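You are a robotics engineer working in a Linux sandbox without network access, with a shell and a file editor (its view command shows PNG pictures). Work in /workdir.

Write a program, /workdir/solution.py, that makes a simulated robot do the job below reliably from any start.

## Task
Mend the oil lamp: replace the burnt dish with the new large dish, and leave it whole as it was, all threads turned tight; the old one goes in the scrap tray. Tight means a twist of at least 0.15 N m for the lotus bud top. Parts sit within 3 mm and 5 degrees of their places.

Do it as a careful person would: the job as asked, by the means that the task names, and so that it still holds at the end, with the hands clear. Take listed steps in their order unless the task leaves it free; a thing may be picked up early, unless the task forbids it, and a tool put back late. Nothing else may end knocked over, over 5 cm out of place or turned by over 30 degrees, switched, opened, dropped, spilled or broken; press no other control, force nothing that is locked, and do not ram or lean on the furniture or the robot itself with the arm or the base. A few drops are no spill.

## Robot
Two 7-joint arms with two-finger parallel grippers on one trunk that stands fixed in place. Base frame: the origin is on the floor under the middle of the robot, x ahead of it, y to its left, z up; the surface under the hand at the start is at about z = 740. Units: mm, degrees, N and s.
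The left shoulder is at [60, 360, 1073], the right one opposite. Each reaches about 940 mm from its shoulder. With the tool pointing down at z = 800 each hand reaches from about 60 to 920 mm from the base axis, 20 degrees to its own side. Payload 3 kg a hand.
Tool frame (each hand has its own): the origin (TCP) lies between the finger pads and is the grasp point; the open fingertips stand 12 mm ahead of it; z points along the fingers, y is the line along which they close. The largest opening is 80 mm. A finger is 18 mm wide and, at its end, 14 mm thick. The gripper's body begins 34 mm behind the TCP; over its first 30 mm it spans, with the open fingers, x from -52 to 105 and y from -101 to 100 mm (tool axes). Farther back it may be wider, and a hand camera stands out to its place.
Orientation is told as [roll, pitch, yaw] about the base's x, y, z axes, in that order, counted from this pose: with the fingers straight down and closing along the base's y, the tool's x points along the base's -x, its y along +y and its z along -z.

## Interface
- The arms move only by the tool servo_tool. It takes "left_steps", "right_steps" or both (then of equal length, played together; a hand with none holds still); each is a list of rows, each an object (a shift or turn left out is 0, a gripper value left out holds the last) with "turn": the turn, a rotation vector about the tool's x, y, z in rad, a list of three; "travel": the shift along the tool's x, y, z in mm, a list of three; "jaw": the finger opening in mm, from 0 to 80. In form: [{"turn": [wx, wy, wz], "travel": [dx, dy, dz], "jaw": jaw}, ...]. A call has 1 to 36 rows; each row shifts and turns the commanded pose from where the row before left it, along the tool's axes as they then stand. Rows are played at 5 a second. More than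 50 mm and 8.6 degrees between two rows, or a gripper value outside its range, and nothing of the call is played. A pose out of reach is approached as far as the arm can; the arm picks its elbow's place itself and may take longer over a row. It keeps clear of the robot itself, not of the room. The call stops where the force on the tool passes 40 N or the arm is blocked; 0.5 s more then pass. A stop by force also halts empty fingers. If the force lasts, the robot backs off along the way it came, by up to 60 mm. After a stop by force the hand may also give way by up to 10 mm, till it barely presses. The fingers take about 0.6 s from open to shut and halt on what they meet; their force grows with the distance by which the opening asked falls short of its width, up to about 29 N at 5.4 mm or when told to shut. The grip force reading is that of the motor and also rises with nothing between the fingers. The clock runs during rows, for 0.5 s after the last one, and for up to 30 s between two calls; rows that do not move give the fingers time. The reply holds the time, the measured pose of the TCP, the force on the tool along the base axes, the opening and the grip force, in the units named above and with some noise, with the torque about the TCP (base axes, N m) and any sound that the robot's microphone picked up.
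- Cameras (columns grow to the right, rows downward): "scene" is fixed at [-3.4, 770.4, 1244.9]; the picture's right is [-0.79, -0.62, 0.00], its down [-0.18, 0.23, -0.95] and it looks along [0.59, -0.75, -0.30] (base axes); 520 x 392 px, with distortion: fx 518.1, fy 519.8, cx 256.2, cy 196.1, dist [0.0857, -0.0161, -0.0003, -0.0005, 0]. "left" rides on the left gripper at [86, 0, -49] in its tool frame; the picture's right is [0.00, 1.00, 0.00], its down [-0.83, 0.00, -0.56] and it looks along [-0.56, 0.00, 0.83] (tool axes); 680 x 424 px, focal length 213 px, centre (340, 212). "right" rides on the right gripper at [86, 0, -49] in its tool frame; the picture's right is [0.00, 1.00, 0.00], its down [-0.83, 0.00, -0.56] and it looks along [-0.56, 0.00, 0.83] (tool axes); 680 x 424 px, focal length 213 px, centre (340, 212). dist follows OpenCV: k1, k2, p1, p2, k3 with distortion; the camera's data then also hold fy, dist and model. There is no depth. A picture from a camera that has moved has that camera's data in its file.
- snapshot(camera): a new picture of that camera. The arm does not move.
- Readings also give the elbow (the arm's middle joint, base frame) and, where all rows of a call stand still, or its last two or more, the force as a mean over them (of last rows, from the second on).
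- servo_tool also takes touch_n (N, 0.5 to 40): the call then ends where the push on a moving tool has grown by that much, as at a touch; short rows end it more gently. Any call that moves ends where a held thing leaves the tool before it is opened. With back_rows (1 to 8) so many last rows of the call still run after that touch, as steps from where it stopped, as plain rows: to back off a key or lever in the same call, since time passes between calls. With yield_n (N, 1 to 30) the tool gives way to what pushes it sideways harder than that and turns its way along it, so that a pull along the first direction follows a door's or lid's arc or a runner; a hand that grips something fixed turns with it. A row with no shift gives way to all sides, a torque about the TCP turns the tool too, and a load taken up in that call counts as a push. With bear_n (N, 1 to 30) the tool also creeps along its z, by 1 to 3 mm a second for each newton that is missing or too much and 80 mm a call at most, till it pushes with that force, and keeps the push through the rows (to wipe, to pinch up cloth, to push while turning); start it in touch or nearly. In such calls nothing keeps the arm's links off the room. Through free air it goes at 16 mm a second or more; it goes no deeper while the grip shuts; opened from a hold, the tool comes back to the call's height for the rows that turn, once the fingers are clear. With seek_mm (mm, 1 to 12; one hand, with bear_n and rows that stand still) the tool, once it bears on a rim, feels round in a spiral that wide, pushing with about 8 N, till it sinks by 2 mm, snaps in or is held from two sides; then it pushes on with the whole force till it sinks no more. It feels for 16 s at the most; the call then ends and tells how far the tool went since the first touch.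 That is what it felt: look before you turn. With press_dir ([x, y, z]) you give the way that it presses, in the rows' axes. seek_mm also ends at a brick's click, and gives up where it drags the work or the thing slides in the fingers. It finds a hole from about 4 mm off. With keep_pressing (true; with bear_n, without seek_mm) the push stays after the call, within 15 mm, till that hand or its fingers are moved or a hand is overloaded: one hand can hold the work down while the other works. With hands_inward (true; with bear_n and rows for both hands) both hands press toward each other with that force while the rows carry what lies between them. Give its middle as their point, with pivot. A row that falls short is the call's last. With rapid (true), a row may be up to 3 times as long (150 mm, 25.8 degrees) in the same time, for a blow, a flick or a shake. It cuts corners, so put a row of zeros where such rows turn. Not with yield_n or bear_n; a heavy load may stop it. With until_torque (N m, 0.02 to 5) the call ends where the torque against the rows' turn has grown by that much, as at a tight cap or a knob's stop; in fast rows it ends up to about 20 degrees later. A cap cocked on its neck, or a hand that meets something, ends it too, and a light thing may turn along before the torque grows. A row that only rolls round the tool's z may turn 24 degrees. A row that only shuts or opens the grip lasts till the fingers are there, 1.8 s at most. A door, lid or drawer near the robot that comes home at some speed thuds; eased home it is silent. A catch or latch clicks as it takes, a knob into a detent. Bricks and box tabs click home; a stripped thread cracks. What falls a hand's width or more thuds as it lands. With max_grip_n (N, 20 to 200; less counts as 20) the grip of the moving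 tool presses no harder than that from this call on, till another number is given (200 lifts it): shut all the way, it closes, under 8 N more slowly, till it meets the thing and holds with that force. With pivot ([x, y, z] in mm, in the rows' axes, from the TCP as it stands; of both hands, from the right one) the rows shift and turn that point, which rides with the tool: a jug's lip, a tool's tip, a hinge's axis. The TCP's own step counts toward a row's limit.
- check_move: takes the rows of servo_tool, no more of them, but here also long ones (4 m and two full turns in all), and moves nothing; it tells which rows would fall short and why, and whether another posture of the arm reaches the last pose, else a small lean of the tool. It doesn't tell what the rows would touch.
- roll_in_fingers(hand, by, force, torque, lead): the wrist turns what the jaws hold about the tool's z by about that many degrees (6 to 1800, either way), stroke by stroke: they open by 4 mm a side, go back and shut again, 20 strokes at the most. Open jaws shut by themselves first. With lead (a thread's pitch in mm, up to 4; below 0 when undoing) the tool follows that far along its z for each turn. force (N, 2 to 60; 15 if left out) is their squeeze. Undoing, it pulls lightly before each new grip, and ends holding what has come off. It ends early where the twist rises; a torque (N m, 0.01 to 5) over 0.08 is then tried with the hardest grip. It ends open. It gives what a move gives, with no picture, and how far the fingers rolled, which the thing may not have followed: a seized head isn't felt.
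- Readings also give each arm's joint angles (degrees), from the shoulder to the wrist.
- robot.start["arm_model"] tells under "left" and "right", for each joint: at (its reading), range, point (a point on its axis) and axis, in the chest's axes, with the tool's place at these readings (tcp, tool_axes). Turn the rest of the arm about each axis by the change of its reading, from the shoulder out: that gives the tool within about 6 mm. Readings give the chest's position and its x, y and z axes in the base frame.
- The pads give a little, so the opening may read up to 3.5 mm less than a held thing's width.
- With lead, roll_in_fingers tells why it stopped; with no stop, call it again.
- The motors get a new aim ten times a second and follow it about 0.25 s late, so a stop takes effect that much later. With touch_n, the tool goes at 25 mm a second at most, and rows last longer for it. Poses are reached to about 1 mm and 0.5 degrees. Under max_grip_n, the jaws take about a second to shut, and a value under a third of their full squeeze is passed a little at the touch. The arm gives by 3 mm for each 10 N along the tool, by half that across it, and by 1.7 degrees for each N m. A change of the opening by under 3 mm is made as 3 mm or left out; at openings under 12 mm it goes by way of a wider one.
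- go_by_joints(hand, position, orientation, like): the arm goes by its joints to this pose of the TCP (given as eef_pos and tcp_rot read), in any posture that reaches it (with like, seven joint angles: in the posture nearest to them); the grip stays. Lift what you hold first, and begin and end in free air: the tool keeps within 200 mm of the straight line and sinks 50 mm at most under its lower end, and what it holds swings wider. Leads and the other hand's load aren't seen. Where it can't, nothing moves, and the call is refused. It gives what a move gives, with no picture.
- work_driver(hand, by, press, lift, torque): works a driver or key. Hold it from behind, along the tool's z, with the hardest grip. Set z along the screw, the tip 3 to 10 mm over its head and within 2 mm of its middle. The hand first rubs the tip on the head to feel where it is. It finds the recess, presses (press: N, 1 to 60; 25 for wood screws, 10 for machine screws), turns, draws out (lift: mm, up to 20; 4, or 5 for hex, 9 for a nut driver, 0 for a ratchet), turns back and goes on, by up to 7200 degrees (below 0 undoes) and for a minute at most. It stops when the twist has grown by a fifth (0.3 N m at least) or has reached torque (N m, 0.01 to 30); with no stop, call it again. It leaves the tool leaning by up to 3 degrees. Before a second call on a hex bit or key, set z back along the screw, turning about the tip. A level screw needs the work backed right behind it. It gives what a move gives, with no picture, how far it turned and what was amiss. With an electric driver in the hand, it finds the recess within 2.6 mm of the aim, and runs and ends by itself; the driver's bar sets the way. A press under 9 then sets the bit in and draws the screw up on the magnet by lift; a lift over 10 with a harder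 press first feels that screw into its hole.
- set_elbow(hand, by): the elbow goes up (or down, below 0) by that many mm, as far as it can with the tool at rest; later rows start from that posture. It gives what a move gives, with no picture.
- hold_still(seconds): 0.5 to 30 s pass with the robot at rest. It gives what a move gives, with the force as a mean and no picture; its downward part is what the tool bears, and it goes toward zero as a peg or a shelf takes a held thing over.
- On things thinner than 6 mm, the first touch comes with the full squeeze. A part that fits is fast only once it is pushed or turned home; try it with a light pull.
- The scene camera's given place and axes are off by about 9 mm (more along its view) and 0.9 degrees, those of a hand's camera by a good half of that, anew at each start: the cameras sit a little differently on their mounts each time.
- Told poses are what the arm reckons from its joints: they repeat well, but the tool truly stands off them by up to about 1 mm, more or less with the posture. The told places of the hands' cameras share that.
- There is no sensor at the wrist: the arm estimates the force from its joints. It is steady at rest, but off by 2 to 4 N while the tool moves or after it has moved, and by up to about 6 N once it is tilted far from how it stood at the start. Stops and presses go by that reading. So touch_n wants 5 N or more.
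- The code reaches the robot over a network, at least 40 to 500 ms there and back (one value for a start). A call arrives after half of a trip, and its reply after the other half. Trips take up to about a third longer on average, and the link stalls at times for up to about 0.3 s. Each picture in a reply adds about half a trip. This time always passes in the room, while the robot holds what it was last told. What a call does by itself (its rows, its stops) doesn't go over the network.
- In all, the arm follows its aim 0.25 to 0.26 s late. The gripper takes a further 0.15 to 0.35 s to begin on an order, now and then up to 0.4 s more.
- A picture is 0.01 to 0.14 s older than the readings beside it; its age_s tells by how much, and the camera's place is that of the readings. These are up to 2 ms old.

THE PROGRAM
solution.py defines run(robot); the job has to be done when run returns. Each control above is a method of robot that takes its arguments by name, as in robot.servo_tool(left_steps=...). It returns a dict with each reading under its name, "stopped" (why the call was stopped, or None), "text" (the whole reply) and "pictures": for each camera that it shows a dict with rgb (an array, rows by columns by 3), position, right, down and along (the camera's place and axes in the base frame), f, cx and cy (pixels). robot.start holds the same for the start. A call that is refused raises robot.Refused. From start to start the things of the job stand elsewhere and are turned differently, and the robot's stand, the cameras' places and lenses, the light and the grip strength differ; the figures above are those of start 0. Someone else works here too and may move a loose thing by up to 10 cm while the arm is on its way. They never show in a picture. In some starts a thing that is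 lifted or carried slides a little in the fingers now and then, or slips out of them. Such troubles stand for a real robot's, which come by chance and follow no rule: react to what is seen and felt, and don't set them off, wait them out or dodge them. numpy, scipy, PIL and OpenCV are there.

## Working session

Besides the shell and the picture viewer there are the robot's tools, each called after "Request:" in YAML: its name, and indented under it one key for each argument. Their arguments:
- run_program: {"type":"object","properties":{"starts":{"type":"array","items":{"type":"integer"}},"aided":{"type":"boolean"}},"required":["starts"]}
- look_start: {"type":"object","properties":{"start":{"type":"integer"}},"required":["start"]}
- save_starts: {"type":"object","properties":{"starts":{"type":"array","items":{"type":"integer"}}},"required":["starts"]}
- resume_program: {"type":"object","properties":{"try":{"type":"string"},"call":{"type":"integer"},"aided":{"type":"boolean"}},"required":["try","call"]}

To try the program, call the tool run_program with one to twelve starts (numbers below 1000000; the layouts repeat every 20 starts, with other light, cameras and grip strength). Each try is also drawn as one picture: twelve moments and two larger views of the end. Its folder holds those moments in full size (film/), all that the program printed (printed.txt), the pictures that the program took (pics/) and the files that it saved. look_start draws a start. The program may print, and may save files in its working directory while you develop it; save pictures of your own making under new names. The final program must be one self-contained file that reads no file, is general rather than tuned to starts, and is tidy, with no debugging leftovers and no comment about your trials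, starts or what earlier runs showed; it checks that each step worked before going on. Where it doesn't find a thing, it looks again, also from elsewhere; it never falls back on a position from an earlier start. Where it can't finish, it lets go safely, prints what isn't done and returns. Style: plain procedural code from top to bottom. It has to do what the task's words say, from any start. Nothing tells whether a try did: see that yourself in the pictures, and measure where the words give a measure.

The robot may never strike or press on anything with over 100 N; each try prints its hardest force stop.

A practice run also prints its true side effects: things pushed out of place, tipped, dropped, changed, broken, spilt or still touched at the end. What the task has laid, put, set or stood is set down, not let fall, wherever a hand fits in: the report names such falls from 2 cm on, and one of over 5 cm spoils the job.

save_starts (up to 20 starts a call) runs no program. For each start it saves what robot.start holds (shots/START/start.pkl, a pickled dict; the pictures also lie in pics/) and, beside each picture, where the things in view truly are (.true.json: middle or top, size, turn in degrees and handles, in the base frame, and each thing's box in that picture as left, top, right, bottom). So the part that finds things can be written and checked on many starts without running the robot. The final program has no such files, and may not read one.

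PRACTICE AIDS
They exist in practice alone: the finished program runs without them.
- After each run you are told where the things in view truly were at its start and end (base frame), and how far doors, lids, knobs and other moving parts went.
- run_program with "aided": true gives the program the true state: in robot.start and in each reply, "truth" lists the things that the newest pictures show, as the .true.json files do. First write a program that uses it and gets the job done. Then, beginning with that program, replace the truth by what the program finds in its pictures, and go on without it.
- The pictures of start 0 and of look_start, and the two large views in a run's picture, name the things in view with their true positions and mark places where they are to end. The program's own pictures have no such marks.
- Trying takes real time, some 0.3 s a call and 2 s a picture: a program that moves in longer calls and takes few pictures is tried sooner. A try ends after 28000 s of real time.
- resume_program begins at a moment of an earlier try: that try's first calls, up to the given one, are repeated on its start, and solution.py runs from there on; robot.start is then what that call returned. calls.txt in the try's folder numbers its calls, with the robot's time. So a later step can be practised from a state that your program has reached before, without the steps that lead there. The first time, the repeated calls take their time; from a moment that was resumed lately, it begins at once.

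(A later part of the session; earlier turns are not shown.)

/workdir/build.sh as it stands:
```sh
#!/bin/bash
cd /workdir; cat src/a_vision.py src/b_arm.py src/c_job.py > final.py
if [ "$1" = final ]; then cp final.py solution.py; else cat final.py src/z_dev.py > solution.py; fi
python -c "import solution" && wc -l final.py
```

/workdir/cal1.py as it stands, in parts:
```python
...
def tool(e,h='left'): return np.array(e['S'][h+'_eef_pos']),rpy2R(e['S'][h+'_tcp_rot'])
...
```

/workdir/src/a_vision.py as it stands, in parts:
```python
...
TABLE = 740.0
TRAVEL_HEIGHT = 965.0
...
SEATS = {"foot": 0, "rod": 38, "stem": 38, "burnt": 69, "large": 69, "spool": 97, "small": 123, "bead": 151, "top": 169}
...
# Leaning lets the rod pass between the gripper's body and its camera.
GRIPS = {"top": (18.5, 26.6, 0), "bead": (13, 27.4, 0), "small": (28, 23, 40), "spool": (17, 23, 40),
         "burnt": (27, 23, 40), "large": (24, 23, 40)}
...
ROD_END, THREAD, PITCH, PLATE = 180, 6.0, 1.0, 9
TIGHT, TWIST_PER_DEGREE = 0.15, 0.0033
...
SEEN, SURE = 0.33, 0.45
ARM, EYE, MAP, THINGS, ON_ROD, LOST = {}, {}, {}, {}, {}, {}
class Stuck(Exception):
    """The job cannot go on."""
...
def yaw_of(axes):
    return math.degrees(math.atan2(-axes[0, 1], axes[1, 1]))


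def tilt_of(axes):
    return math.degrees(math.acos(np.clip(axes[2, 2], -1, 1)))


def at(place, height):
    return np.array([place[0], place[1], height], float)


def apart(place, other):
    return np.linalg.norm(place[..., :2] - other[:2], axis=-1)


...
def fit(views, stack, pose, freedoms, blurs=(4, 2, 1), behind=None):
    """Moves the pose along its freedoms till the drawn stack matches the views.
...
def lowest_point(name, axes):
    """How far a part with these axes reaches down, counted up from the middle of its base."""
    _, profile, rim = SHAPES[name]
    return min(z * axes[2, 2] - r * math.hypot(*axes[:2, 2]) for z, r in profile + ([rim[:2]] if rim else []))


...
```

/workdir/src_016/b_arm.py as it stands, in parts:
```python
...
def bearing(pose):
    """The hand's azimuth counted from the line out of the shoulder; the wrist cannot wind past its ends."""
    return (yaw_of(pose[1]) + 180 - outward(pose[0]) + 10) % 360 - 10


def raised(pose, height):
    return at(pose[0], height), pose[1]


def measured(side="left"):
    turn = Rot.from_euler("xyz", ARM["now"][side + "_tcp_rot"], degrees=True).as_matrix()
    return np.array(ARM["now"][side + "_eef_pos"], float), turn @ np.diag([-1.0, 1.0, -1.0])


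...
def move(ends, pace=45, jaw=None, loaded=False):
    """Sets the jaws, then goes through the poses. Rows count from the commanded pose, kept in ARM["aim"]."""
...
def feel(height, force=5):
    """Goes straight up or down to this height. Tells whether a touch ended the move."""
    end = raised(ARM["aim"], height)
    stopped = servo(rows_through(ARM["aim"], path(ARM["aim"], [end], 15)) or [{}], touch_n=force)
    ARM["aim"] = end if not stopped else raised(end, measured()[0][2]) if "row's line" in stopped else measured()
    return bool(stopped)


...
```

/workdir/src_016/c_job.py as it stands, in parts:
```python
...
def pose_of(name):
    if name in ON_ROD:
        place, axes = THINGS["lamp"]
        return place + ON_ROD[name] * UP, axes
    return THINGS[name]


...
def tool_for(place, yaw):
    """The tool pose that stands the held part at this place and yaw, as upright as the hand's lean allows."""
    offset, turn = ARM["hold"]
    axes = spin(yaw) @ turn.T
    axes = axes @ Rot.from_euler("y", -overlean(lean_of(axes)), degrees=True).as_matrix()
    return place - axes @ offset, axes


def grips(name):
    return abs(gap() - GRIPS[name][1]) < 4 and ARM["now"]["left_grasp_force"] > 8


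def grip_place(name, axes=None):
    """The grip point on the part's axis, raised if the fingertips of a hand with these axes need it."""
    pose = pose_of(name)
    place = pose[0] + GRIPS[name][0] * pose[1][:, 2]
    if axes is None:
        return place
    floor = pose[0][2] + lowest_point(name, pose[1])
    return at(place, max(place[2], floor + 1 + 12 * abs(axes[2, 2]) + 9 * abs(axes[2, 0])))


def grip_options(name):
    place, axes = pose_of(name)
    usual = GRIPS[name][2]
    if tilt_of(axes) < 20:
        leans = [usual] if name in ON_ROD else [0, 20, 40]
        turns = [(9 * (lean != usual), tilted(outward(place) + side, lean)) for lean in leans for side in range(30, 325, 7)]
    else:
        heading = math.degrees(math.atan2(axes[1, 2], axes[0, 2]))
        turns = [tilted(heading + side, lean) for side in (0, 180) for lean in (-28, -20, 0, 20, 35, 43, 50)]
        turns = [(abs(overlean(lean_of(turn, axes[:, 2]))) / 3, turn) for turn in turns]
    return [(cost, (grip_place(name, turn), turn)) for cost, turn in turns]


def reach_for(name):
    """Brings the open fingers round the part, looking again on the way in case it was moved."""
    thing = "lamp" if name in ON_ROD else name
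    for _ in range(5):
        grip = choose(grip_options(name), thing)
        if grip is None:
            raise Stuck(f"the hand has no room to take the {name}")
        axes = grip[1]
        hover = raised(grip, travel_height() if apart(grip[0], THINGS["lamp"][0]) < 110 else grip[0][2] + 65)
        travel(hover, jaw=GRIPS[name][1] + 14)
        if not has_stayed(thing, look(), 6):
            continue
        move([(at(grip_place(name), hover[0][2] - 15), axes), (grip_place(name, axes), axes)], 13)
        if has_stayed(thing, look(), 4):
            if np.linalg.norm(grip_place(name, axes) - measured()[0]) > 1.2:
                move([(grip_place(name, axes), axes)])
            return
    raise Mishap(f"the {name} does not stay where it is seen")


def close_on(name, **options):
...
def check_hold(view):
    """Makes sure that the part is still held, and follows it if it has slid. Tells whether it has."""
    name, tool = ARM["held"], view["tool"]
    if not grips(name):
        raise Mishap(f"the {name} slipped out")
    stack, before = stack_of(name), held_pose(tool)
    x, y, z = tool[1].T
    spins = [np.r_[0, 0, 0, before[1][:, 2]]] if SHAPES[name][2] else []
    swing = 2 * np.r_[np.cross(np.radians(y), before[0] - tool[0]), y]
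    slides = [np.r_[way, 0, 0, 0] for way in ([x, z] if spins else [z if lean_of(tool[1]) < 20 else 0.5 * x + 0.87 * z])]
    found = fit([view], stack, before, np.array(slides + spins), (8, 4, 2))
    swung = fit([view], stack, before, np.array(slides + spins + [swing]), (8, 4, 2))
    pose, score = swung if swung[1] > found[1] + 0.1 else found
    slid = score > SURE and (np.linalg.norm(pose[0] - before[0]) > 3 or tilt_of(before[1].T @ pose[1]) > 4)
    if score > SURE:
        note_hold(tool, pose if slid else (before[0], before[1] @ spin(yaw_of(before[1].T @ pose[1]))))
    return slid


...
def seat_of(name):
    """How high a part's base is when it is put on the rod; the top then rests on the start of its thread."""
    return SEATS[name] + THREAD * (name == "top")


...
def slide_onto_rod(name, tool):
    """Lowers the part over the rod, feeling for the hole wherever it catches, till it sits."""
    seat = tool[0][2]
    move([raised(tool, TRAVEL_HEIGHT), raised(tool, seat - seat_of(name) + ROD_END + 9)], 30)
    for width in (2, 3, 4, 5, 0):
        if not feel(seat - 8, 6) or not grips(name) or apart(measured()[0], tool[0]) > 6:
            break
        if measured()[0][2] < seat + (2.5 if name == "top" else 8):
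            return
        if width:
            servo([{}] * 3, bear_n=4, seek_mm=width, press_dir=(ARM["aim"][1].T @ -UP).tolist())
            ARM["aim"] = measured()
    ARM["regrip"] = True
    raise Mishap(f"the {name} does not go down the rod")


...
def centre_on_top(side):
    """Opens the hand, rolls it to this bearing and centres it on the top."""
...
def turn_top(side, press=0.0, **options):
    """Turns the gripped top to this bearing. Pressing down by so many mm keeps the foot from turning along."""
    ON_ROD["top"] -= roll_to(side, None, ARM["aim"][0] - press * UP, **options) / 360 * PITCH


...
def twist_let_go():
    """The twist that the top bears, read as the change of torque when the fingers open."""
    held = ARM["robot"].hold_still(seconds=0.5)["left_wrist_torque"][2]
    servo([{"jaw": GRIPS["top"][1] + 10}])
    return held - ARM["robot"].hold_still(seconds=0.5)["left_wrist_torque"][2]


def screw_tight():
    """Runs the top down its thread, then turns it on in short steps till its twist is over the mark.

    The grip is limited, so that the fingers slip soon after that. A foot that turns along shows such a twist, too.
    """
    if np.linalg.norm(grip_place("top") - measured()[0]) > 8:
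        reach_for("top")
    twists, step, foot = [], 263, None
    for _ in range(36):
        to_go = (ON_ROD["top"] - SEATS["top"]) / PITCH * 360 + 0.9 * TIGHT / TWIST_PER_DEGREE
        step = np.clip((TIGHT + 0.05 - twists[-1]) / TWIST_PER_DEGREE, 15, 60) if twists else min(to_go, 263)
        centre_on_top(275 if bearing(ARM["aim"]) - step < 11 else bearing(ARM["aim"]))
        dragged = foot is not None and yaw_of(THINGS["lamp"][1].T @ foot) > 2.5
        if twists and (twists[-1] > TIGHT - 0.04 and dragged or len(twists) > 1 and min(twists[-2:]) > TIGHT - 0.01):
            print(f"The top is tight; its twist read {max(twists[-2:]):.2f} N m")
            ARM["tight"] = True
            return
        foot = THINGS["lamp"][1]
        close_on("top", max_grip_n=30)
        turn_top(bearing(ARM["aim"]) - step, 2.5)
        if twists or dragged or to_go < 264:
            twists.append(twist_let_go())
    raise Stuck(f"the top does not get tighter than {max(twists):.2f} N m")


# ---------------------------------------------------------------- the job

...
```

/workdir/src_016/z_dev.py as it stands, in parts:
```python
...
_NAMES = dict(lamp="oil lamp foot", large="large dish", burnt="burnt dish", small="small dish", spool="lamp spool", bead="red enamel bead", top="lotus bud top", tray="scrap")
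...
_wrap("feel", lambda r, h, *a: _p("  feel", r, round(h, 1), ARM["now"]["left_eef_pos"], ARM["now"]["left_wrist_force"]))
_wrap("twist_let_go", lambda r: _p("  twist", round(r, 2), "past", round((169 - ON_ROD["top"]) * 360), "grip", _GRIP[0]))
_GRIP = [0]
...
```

```bash
cd /workdir && cat exp1.py | cut -c1-220; for s in 11 12 16 17; do echo == $s; cut -c1-170 runs/015_start$s/out.txt | grep -v locate | head -40; done
```

```text
def _tr(n):
    return [t for t in ARM["truth"] if t["name"] == _NAMES[n]][0]
def _hs():
    r = ARM["now"] = ARM["robot"].hold_still(seconds=0.5)
    return r["left_wrist_torque"][2], r["left_wrist_force"], np.round(measured()[0] - ARM["aim"][0], 1).tolist()
def _exp(robot):
    for state in (ARM, EYE, MAP, THINGS, ON_ROD): state.clear()
    ARM.update(robot=robot, now=robot.start, held=None); ARM["aim"] = measured()
    survey(); reach_for("top")
    V = []
    for b in (250, 130, 10):
        roll_to(b); V.append(look())
        for st in (stack_of("lamp"), stack_of("lamp")[-3:]):
            p, sc = fit(V[-1:], st, THINGS["lamp"], SLIDE_AND_SPIN, (2, 1)); _p("view", b, len(st), np.round(p[0] - THINGS["lamp"][0], 2), round(sc, 2), ARM["now"]["left_eef_pos"], np.round(ARM["aim"][0], 1))
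    C = np.mean([fit([v], stack_of("lamp"), THINGS["lamp"], SLIDE_AND_SPIN, (2, 1))[0][0] for v in V], axis=0)
    _p("centre", np.round(C, 2), _tr("lamp")["centre"])
    z0 = TABLE + 169 + 18.5
    def centre(b, dz=0, off=(0, 0)):
        roll_to(b, jaw=37); move([(at(C[:2] + off, z0 + dz + 3), tilted(yaw_of(ARM["aim"][1]) + 180, 0))], loaded=True)
        move([raised(ARM["aim"], z0 + dz)], loaded=True)
    def rel():
        look(); return round((_tr("lamp")["yaw"] - _tr("top")["yaw"] - R0 + 180) % 360 - 180), _tr("lamp")["yaw"], _tr("lamp")["centre"][:2]
    R0 = 0; R0 = rel()[0]
    def finish(tag):
        a = _hs(); g = ARM["now"]["left_grasp_force"], gap()
        move([(measured()[0], ARM["aim"][1])], loaded=True); a2 = _hs(); servo([{"jaw": 37}]); b = _hs()
        r = rel(); _p(tag, "T", round(a[0] - b[0], 2), round(a2[0] - b[0], 2), "rel", r, "grip", g, a[1:], a2[1:], b[1:]); return r[0]
    centre(10); close_on("top"); _p("closed", _hs())
    for b in (70, 130, 190): roll_to(b); _p("at", b, _hs())
    cur = finish("undone")
    for off, p in (((0, 0), 0), ((1, 0), 0), ((0, -1), 2)):
        centre(200, 0, off); close_on("top")
        if p: press(p)
        roll_to(155); cur = finish(f"free {off} {p}")
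    for tag, dz, p, per, lead in (("p0", 0, 0, 8, 0), ("p2", 0, 2, 8, 0), ("lead", 3, 2, 8, 0.5), ("wedge", 16, 5, 8, 0.5), ("wedge2", 15, 9, 8, 0)):
        if cur > -10:
            centre(120); close_on("top"); press(3); roll_to(120 + cur + 20); servo([{"jaw": 37}]); cur = rel()[0]
        centre(220, dz); servo([{"jaw": 0}])
        if p: press(p)
        roll_to(220 - (30 - cur))
        n = 8
        st = servo([{"turn": [0, 0, math.radians(per)], "travel": [0, 0, lead]}] * n)
        ARM["aim"] = measured() if st else (ARM["aim"][0] - n * lead * UP, spin(-n * per) @ ARM["aim"][1])
        cur = finish(tag)
    move([raised(ARM["aim"], 1000)])
_run = _exp
== 11
  15.9   choose [485.2, 87.2, 927.5] b247 l0
  27.9 view 250 8 [0.22 0.22 0.  ] 0.59 [485.4, 87.7, 928.0] [485.2  87.6 927.6]
  27.9 view 250 3 [0.1  0.11 0.  ] 0.44 [485.4, 87.7, 928.0] [485.2  87.6 927.6]
  30.3 view 130 8 [0.25 1.26 0.  ] 0.58 [485.8, 87.4, 927.8] [485.2  87.6 927.6]
  30.3 view 130 3 [0.29 1.02 0.  ] 0.43 [485.8, 87.4, 927.8] [485.2  87.6 927.6]
  32.8 view 10 8 [1.29 0.62 0.  ] 0.54 [485.4, 87.8, 927.6] [485.2  87.6 927.6]
  32.8 view 10 3 [1.06 0.57 0.  ] 0.43 [485.4, 87.8, 927.6] [485.2  87.6 927.6]
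  32.8 centre [485.84  88.22 740.  ] [486.0, 89.0, 830.0]
  40.4 closed (0.0, [-0.2, -1.5, 0.4], [0.8, -0.3, 0.1])
  43.0 at 70 (-0.14, [-1.5, 1.5, -0.6], [0.3, 1.0, 0.4])
  45.5 at 130 (0.0, [-2.5, 2.9, 4.1], [-0.5, 1.1, 0.5])
  48.1 at 190 (-0.08, [-7.0, 1.9, 4.9], [-0.9, 0.3, 0.7])
  54.1 undone T 0.01 -0.04 rel (179, 159.0, [486.0, 89.0]) grip (42.5, 26.6) ([-6.9, 1.8, 4.9], [-0.8, 0.3, 0.7]) ([-4.1, 0.2, 1.4], [-0.4, 0.1, -0.1]) ([-0.2, 0.7, 1.0],
  66.2 free (0, 0) 0 T 0.01 -0.01 rel (-136, 159.0, [486.0, 89.0]) grip (42.4, 26.3) ([-3.0, -1.3, 1.4], [-0.0, -0.2, -0.3]) ([-0.2, -0.8, 0.9], [0.0, 0.0, 0.0]) ([-0.1, 
  78.0 free (1, 0) 0 T -0.01 -0.03 rel (-91, 159.0, [486.0, 89.0]) grip (41.7, 26.3) ([-2.6, -6.1, 0.7], [-0.3, -1.3, 0.4]) ([-0.4, -2.0, 0.4], [0.0, -0.1, 0.0]) ([-0.2, 
  91.6 free (0, -1) 2 T -0.02 -0.03 rel (-45, 159.0, [486.0, 89.0]) grip (41.5, 26.3) ([-2.5, 0.0, 3.7], [0.4, 0.3, 1.9]) ([-3.6, -1.3, -0.1], [0.0, 0.0, 0.0]) ([-0.3, -1
 106.7 p0 T 0.05 0.02 rel (55, 136.0, [488.0, 91.0]) grip (42.1, 26.3) ([1.7, -0.9, 0.2], [0.7, 0.6, -0.9]) ([-0.7, -0.9, 0.1], [0.0, 0.0, 0.0]) ([-0.8, -1.1, 0.1], [0.0,
 131.8 p2 T 0.21 0.13 rel (63, 113.0, [487.0, 87.0]) grip (41.6, 26.6) ([1.2, -3.9, 3.8], [0.9, -0.7, 1.1]) ([0.8, -1.3, 1.8], [0.0, 0.0, 0.0]) ([0.4, -0.8, 1.7], [0.9, 0
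 156.9 lead T 0.23 0.17 rel (68, 105.0, [487.0, 89.0]) grip (41.7, 26.6) ([-3.5, -0.4, 13.7], [1.1, -0.3, 5.5]) ([-0.8, -0.7, 0.7], [0.0, 0.0, 0.0]) ([-0.4, 0.1, 1.3], [0
 169.9   STOP stopped in row 1 (left hand): the force on the tool passed its limit at 45 N (the readings are from after the stop); the commanded pose is now the measured 
 172.7 Traceback (most recent call last):
  File "solution.py", line 1011, in run
    try: _run(_Proxy(robot))
         ~~~~^^^^^^^^^^^^^^^
  File "solution.py", line 1055, in _exp
    if p: press(p)
          ~~~~~^^^
  File "solution.py", line 874, in press
    move([raised(ARM["aim"], ARM["aim"][0][2] - depth)], loaded=True)
    ~~~~^^^^^^^^^^^^^^^^^^^^^^^^^^^^^^^^^^^^^^^^^^^^^^^^^^^^^^^^^^^^^
  File "solution.py", line 436, in move
    raise Mishap("the hand fell short")
<run_path>.Mishap: the hand fell short

== 12
  15.8   choose [591.5, -35.1, 927.5] b247 l0
  27.5 view 250 8 [-0.15  0.28  0.  ] 0.57 [591.9, -34.3, 927.4] [591.8 -34.3 927.4]
  27.5 view 250 3 [-0.17  0.33  0.  ] 0.43 [591.9, -34.3, 927.4] [591.8 -34.3 927.4]
  29.8 view 130 8 [ 1.32 -0.81  0.  ] 0.56 [592.2, -34.4, 927.7] [591.8 -34.3 927.4]
  29.8 view 130 3 [ 1.34 -1.28  0.  ] 0.47 [592.2, -34.4, 927.7] [591.8 -34.3 927.4]
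  32.1 view 10 8 [-0.59 -0.86  0.  ] 0.6 [591.8, -34.6, 927.6] [591.8 -34.3 927.4]
  32.1 view 10 3 [-0.95 -0.8   0.  ] 0.5 [591.8, -34.6, 927.6] [591.8 -34.3 927.4]
  32.1 centre [591.81 -34.65 740.  ] [592.0, -35.0, 830.0]
  38.8 closed (-0.07, [0.1, 0.8, 1.9], [0.5, -0.2, -0.7])
  41.4 at 70 (-0.09, [-0.5, 0.4, 1.0], [0.5, 0.1, -0.5])
  43.8 at 130 (-0.09, [0.2, 0.1, 1.4], [0.2, 0.2, -0.3])
  46.2 at 190 (-0.04, [0.4, 0.7, 1.0], [-0.1, 0.2, -0.2])
  52.1 undone T 0.02 0.02 rel (-180, 83.0, [592.0, -35.0]) grip (25.1, 26.7) ([0.3, 0.8, 1.2], [-0.1, 0.2, -0.2]) ([0.2, 0.5, 1.2], [0.0, 0.0, 0.0]) ([0.5, 0.5, 1.2], [0.
  63.4 free (0, 0) 0 T -0.01 -0.04 rel (-135, 83.0, [592.0, -35.0]) grip (25.2, 26.7) ([-1.3, 3.3, 0.7], [0.1, 0.4, -0.5]) ([0.5, 0.6, 0.8], [0.0, 0.0, 0.0]) ([0.4, 0.4, 
  74.9 free (1, 0) 0 T 0.01 -0.02 rel (-90, 83.0, [592.0, -35.0]) grip (24.7, 26.5) ([-2.0, -1.9, 1.1], [-0.1, -1.1, -0.5]) ([-0.4, 0.8, 1.3], [0.0, 0.0, 0.0]) ([-0.2, 0.
  87.4 free (0, -1) 2 T 0.02 0.01 rel (-45, 83.0, [592.0, -35.0]) grip (24.4, 26.5) ([-2.4, 6.3, 4.5], [0.3, 0.8, 1.8]) ([0.0, 0.6, 0.1], [0.0, 0.1, 0.0]) ([-0.3, 0.9, 0.
 103.5 p0 T 0.24 0.22 rel (56, 75.0, [592.0, -35.0]) grip (24.9, 26.7) ([1.0, 2.4, 1.4], [0.4, 0.0, -0.6]) ([0.8, 2.7, 1.5], [0.0, 0.0, 0.0]) ([2.4, 1.3, 0.4], [-0.1, 0.0
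 128.1 p2 T 0.18 0.08 rel (57, 75.0, [592.0, -35.0]) grip (24.7, 26.8) ([-0.1, 0.5, 3.6], [0.3, 0.2, 1.1]) ([0.1, 0.8, 1.1], [0.0, 0.0, 0.0]) ([0.1, 0.6, 0.9], [-0.1, -0.
 151.8 lead T 0.16 0.12 rel (58, 74.0, [592.0, -35.0]) grip (25.0, 26.8) ([-1.7, 1.2, 8.4], [0.3, -0.4, 4.1]) ([0.4, 0.3, 1.3], [-0.1, 0.0, 0.0]) ([0.2, 0.0, 1.2], [0.0, 
 175.0 wedge T 0.12 0.04 rel (48, 74.0, [592.0, -35.0]) grip (25.5, 25.9) ([-5.2, 0.9, 16.7], [-0.1, -2.2, 8.8]) ([-0.7, 1.2, 0.5], [0.1, -0.1, 0.1]) ([-0.9, 1.1, -0.2], 
 189.8 Traceback (most recent call last):
  File "solution.py", line 1011, in run
    try: _run(_Proxy(robot))
         ~~~~^^^^^^^^^^^^^^^
  File "solution.py", line 1055, in _exp
    if p: press(p)
          ~~~~~^^^
  File "solution.py", line 874, in press
    move([raised(ARM["aim"], ARM["aim"][0][2] - depth)], loaded=True)
    ~~~~^^^^^^^^^^^^^^^^^^^^^^^^^^^^^^^^^^^^^^^^^^^^^^^^^^^^^^^^^^^^^
  File "solution.py", line 436, in move
    raise Mishap("the hand fell short")
<run_path>.Mishap: the hand fell short

== 16
  15.5   choose [405.8, 46.4, 927.5] b247 l0
  27.7 view 250 8 [-0.25 -0.14  0.  ] 0.55 [406.4, 47.3, 927.1] [405.7  47.  927.4]
  27.7 view 250 3 [-0.41 -0.09  0.  ] 0.39 [406.4, 47.3, 927.1] [405.7  47.  927.4]
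  30.1 view 130 8 [1.12 0.64 0.  ] 0.62 [406.2, 46.9, 927.5] [405.7  47.  927.4]
  30.1 view 130 3 [1.01 0.57 0.  ] 0.48 [406.2, 46.9, 927.5] [405.7  47.  927.4]
  32.6 view 10 8 [ 1.55 -0.65  0.  ] 0.58 [405.7, 46.6, 927.0] [405.7  47.  927.4]
  32.6 view 10 3 [ 1.32 -0.6   0.  ] 0.45 [405.7, 46.6, 927.0] [405.7  47.  927.4]
  32.6 centre [406.39  47.47 740.  ] [406.0, 47.0, 830.0]
  39.8 closed (-0.17, [-0.2, -0.7, 1.0], [-0.1, -0.6, -0.2])
  42.2 at 70 (0.12, [0.9, 0.5, 1.4], [0.0, 0.2, 0.0])
  44.7 at 130 (-0.11, [-1.6, 3.0, 0.9], [-0.5, 0.5, 0.2])
  47.1 at 190 (0.08, [-2.0, 3.4, 1.3], [-1.0, 0.3, 0.3])
  53.1 undone T 0.08 0.09 rel (179, 146.0, [406.0, 47.0]) grip (25.9, 26.6) ([-1.8, 3.4, 1.4], [-0.9, 0.3, 0.3]) ([-0.2, 0.8, 0.5], [0.0, 0.0, 0.0]) ([1.9, 0.9, 0.9], [0.
  64.9 free (0, 0) 0 T -0.13 -0.15 rel (-135, 146.0, [406.0, 47.0]) grip (26.4, 26.6) ([0.5, -2.3, 0.5], [0.1, -0.9, -0.1]) ([-0.1, -0.9, 0.5], [0.1, 0.0, 0.0]) ([1.4, 1.
  77.4 free (1, 0) 0 T -0.02 -0.01 rel (-91, 146.0, [406.0, 48.0]) grip (26.1, 26.6) ([-1.2, -4.6, 0.8], [-0.3, -1.5, 0.3]) ([-3.3, -1.9, 2.8], [-0.1, -0.4, -0.2]) ([1.1,
  90.5 free (0, -1) 2 T -0.01 -0.02 rel (-46, 146.0, [406.0, 47.0]) grip (25.6, 26.6) ([0.8, 1.6, 5.5], [-0.1, 0.2, 1.4]) ([1.8, -0.3, 0.8], [0.0, 0.0, 0.0]) ([1.9, -0.5,
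 106.2 p0 T 0.15 0.09 rel (55, 134.0, [408.0, 49.0]) grip (26.8, 26.6) ([0.3, 1.2, -0.2], [0.1, 0.6, -0.5]) ([-2.2, 0.0, -0.1], [0.0, 0.0, 0.0]) ([0.0, 0.7, -0.6], [0.9, 
 130.8 p2 T 0.2 0.03 rel (55, 132.0, [408.0, 48.0]) grip (25.9, 26.6) ([-0.2, 2.2, 3.4], [0.9, 0.2, 0.8]) ([-0.2, 1.6, 0.4], [0.0, 0.0, 0.0]) ([-0.3, 1.6, 0.4], [0.0, 0.0
 155.3 lead T 0.14 0.1 rel (55, 131.0, [408.0, 48.0]) grip (26.2, 26.6) ([3.1, 1.0, 7.4], [1.4, -0.5, 2.5]) ([-1.7, 0.1, 1.8], [0.0, 0.0, -0.1]) ([0.5, 0.6, 1.1], [1.0, 0
 179.5 wedge T 0.09 0.04 rel (46, 132.0, [408.0, 48.0]) grip (26.1, 26.3) ([-5.3, -0.2, 19.3], [0.6, -1.8, 8.3]) ([-2.6, -0.3, 0.7], [0.0, 0.0, 0.2]) ([-0.2, -0.2, -0.3],
 194.5 Traceback (most recent call last):
  File "solution.py", line 1011, in run
    try: _run(_Proxy(robot))
         ~~~~^^^^^^^^^^^^^^^
  File "solution.py", line 1055, in _exp
    if p: press(p)
          ~~~~~^^^
  File "solution.py", line 874, in press
    move([raised(ARM["aim"], ARM["aim"][0][2] - depth)], loaded=True)
    ~~~~^^^^^^^^^^^^^^^^^^^^^^^^^^^^^^^^^^^^^^^^^^^^^^^^^^^^^^^^^^^^^
  File "solution.py", line 436, in move
    raise Mishap("the hand fell short")
<run_path>.Mishap: the hand fell short

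== 17
  18.9   choose [526.1, 230.8, 927.5] b247 l0
  32.3 view 250 8 [-0.2 -0.   0. ] 0.6 [525.2, 232.0, 927.4] [525.3 232.1 927.4]
  32.3 view 250 3 [-0.06  0.21  0.  ] 0.48 [525.2, 232.0, 927.4] [525.3 232.1 927.4]
  35.3 view 130 8 [-0.11 -1.69  0.  ] 0.53 [525.4, 232.0, 927.2] [525.3 232.1 927.4]
  35.3 view 130 3 [ 0.02 -2.02  0.  ] 0.42 [525.4, 232.0, 927.2] [525.3 232.1 927.4]
  38.4 view 10 8 [-1.67 -0.6   0.  ] 0.54 [525.1, 232.4, 926.9] [525.3 232.1 927.4]
  38.4 view 10 3 [-2.12 -0.52  0.  ] 0.44 [525.1, 232.4, 926.9] [525.3 232.1 927.4]
  38.4 centre [524.99 231.76 740.  ] [525.0, 231.0, 830.0]
  48.1 closed (0.21, [-0.5, -0.3, -0.1], [0.3, -0.1, -0.3])
  51.1 at 70 (0.32, [0.4, 0.1, 0.1], [0.5, -0.2, -0.1])
  54.1 at 130 (0.27, [1.2, -2.5, -1.1], [0.9, -0.2, 0.1])
  57.2 at 190 (0.04, [2.8, -1.0, 1.1], [0.9, 0.1, 0.4])
  64.5 undone T 0.0 -0.02 rel (-180, 139.0, [525.0, 231.0]) grip (44.5, 26.4) ([2.3, -1.0, 1.0], [0.9, 0.1, 0.4]) ([-0.6, 0.2, 1.3], [0.0, 0.0, 0.0]) ([-0.7, 0.3, 1.0], [
  79.4 free (0, 0) 0 T -0.01 0.0 rel (-135, 139.0, [525.0, 231.0]) grip (44.9, 26.7) ([-0.6, -1.1, -1.2], [0.4, 0.3, 0.2]) ([-0.7, -1.0, -1.2], [0.0, 0.0, 0.0]) ([-0.7, -
  94.5 free (1, 0) 0 T -0.01 0.0 rel (-90, 139.0, [525.0, 231.0]) grip (44.7, 26.7) ([-1.5, -0.8, 1.4], [0.0, -0.3, -0.7]) ([-1.5, -0.7, 1.4], [0.0, 0.0, 0.1]) ([-1.2, -0
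 111.5 free (0, -1) 2 T -0.01 -0.01 rel (-45, 139.0, [525.0, 231.0]) grip (44.9, 26.7) ([-0.9, 3.5, 7.1], [0.2, 1.2, 1.7]) ([-0.5, 0.4, 2.5], [0.0, 0.0, 0.1]) ([-0.3, 0.2
 130.1 p0 T 0.07 0.01 rel (62, 115.0, [524.0, 231.0]) grip (45.2, 26.4) ([-4.8, 0.9, 0.1], [-0.4, 0.3, -0.7]) ([-2.5, 0.5, 0.3], [0.0, 0.0, 0.0]) ([-2.2, 0.4, 0.2], [0.0,
 160.8 p2 T 0.19 0.11 rel (65, 100.0, [525.0, 232.0]) grip (45.5, 26.4) ([1.0, 1.4, 2.6], [0.3, 0.6, 1.2]) ([0.3, -1.1, 0.0], [0.0, 0.0, 0.0]) ([0.2, -1.0, 0.0], [0.0, 0.
 191.6 lead T 0.26 0.16 rel (69, 91.0, [526.0, 231.0]) grip (45.2, 26.4) ([0.0, 1.9, 9.6], [1.4, -0.4, 4.2]) ([-0.4, 0.5, 1.6], [0.0, 0.0, 0.0]) ([0.0, 2.2, 3.3], [0.0, 0
 212.4   STOP stopped in row 8 (left hand): the force on the tool passed its limit at 42 N (the readings are from after the stop); the commanded pose is now the measured 
 223.3 wedge T -0.05 -0.03 rel (40, 93.0, [526.0, 231.0]) grip (31.5, 0.0) ([3.1, -1.3, 10.4], [-0.1, 0.1, 0.0]) ([3.2, -0.8, 9.9], [-0.1, 0.0, 0.0]) ([0.0, -0.9, -0.3], 
 254.4 wedge2 T 0.31 0.2 rel (54, 94.0, [524.0, 231.0]) grip (44.7, 26.4) ([-0.3, 0.7, 13.0], [-0.8, 0.1, 0.4]) ([1.6, 1.0, 11.5], [0.0, 0.0, 0.0]) ([-1.2, 1.1, 2.2], [0.
```

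```bash
cd /workdir && python - <<'E'
s=open('src/c_job.py').read()
def rep(a,b):
    global s
    assert s.count(a)==1,(s.count(a),a)
    s=s.replace(a,b)
rep('''def grip_place(name, axes=None):
    """The grip point on the part's axis, raised if the fingertips of a hand with these axes need it."""
    pose = pose_of(name)
    place = pose[0] + GRIPS[name][0] * pose[1][:, 2]
    if axes is None:
        return place
    floor = pose[0][2] + lowest_point(name, pose[1])
    return at(place, max(place[2], floor + 1 + 12 * abs(axes[2, 2]) + 9 * abs(axes[2, 0])))
''','''def over(floor, place, axes):
    """The tool pose, raised if its fingertips would meet the floor."""
    return at(place, max(place[2], floor + 1 + 12 * abs(axes[2, 2]) + 9 * abs(axes[2, 0]))), axes


def grip_place(name):
    place, axes = pose_of(name)
    return place + GRIPS[name][0] * axes[:, 2]


def grip_pose(name, axes):
    place, part_axes = pose_of(name)
    return over(place[2] + lowest_point(name, part_axes), grip_place(name), axes)
''')
rep("return [(cost, (grip_place(name, turn), turn)) for cost, turn in turns]","return [(cost, grip_pose(name, turn)) for cost, turn in turns]")
rep("(grip_place(name, axes), axes)], 13)","grip_pose(name, axes)], 13)")
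rep('''            if np.linalg.norm(grip_place(name, axes) - measured()[0]) > 1.2:
                move([(grip_place(name, axes), axes)])''','''            if np.linalg.norm(grip_pose(name, axes)[0] - measured()[0]) > 1.2:
                move([grip_pose(name, axes)])''')
rep("    return place - axes @ offset, axes\n","    return over(TABLE, place - axes @ offset, axes)\n")
rep('''    found = fit([view], stack, before, np.array(slides + spins), (8, 4, 2))
    swung = fit([view], stack, before, np.array(slides + spins + [swing]), (8, 4, 2))
    pose, score = swung if swung[1] > found[1] + 0.1 else found
    slid = score > SURE and (np.linalg.norm(pose[0] - before[0]) > 3 or tilt_of(before[1].T @ pose[1]) > 4)
''','''    found = fit([view], stack, before, np.array(slides + spins))
    swung = fit([view], stack, before, np.array(slides + spins + [swing]))
    pose, score = swung if swung[1] > found[1] + 0.12 and name != "bead" else found
    slid = score > SURE and (np.linalg.norm(pose[0] - before[0]) > 3 or tilt_of(before[1].T @ pose[1]) > 6)
''')
rep('''    move([raised(tool, TRAVEL_HEIGHT), raised(tool, seat - seat_of(name) + ROD_END + 9)], 30)
    for width in (2, 3, 4, 5, 0):
        if not feel(seat - 8, 6) or not grips(name) or apart(measured()[0], tool[0]) > 6:
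            break
        if measured()[0][2] < seat + (2.5 if name == "top" else 8):
            return
        if width:
''','''    mouth = seat - seat_of(name) + ROD_END
    move([raised(tool, TRAVEL_HEIGHT), raised(tool, mouth + 9)], 30)
    force = 6
    for width in (2, 3, 4, 5, 0):
        if not feel(seat - 8, force) or not grips(name) or apart(measured()[0], tool[0]) > 6:
            break
        if measured()[0][2] < seat + (2.5 if name == "top" else 8):
            return
        if measured()[0][2] < mouth - 8:
            force += 3
        elif width:
''')
a=s.index('def screw_tight');b=s.index('# ---------------------------------------------------------------- the job')
s=s[:a]+'''def screw_tight():
    """Runs the top down its thread, then turns it on in short steps as far as it goes.

    It goes no farther when the fingers slip or the foot turns along; both take more than the twist asked for.
    """
    if np.linalg.norm(grip_place("top") - measured()[0]) > 8:
        reach_for("top")
    twists, foot = [], None
    for _ in range(45):
        to_go = (ON_ROD["top"] - SEATS["top"]) / PITCH * 360 + TIGHT / TWIST_PER_DEGREE
        step = min(to_go, 263) if not twists else 7 if max(twists[-2:]) > TIGHT / 2 else 20
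        centre_on_top(275 if bearing(ARM["aim"]) - step < 11 else bearing(ARM["aim"]))
        dragged = twists and yaw_of(THINGS["lamp"][1].T @ foot) > 2
        if dragged and max(twists[-2:]) > TIGHT / 2 or len(twists) > 4 and np.median(twists[-5:]) > 0.75 * TIGHT:
            print(f"The top is tight; after the last steps it still bore up to {max(twists[-3:]):.2f} N m")
            ARM["tight"] = True
            return
        foot = foot if twists else THINGS["lamp"][1]
        close_on("top", max_grip_n=32)
        turn_top(bearing(ARM["aim"]) - step, 2.5)
        if twists or to_go < 264:
            twists.append(twist_let_go())
    raise Stuck("the top does not get tight")


'''+s[b:]
open('src/c_job.py','w').write(s)
s=open('src/a_vision.py').read()
rep('"small": (28, 23, 40)','"small": (29, 23, 40)')
open('src/a_vision.py','w').write(s)
E
./build.sh && time python mock.py 3 12; grep -c . /tmp/out.txt; grep -E "twist|RAISED|SLID" /tmp/out.txt
```

```text
1091 final.py
   rammed top -2
The top is tight; after the last steps it still bore up to 0.27 N m
3 True [-0.0, 0.0] 436 173 (np.float64(0.2), 'tray', [521.0, -0.0, 763.0]) (8, 7, [520.0, 100.0, 1130.0]) cpu 18
The top is tight; after the last steps it still bore up to 0.27 N m
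12 True [-0.1, -0.0] 445 173 (np.float64(1.1), 'tray', [371.0, -200.0, 763.0]) (8, 7, [520.0, 100.0, 1130.0]) cpu 21
130
 403.5   twist 0.17 past 45 grip 30
 410.6   twist 0.16 past 52 grip 30
 417.7   twist 0.23 past 59 grip 30
 424.8   twist 0.23 past 66 grip 30
 431.9   twist 0.27 past 73 grip 30
real	0m39.666s
user	0m44.673s
sys	0m0.408s
```

```bash
cd /workdir && python - <<'E'
s=open('src/c_job.py').read()
def rep(a,b):
    global s
    assert s.count(a)==1,(s.count(a),a)
    s=s.replace(a,b)
rep("else 7 if max(twists[-2:]) > TIGHT / 2 else 20","else 7 if len(twists) < 5 or max(twists[-2:]) > TIGHT / 2 else 20")
rep('''        dragged = twists and yaw_of(THINGS["lamp"][1].T @ foot) > 2
        if dragged and max(twists[-2:]) > TIGHT / 2 or len''','''        dragged = len(twists) > 2 and yaw_of(THINGS["lamp"][1].T @ foot) > 2
        if dragged or len''')
open('src/c_job.py','w').write(s)
s=open('src/z_dev.py').read()
rep('''"grip", _GRIP[0]))''','''"grip", _GRIP[0], "true", [t["yaw"] for t in ARM.get("truth") or [] if t["name"] in (_NAMES["lamp"], _NAMES["top"])]))''')
open('src/z_dev.py','w').write(s)
E
./build.sh && python mock.py 5
```

```text
1091 final.py
   rammed top -2
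The top is tight; after the last steps it still bore up to 0.27 N m
5 True [0.1, 0.0] 435 173 (np.float64(0.9), 'tray', [421.0, -100.0, 763.0]) (9, 7, [520.0, 100.0, 1130.0]) cpu 20
```

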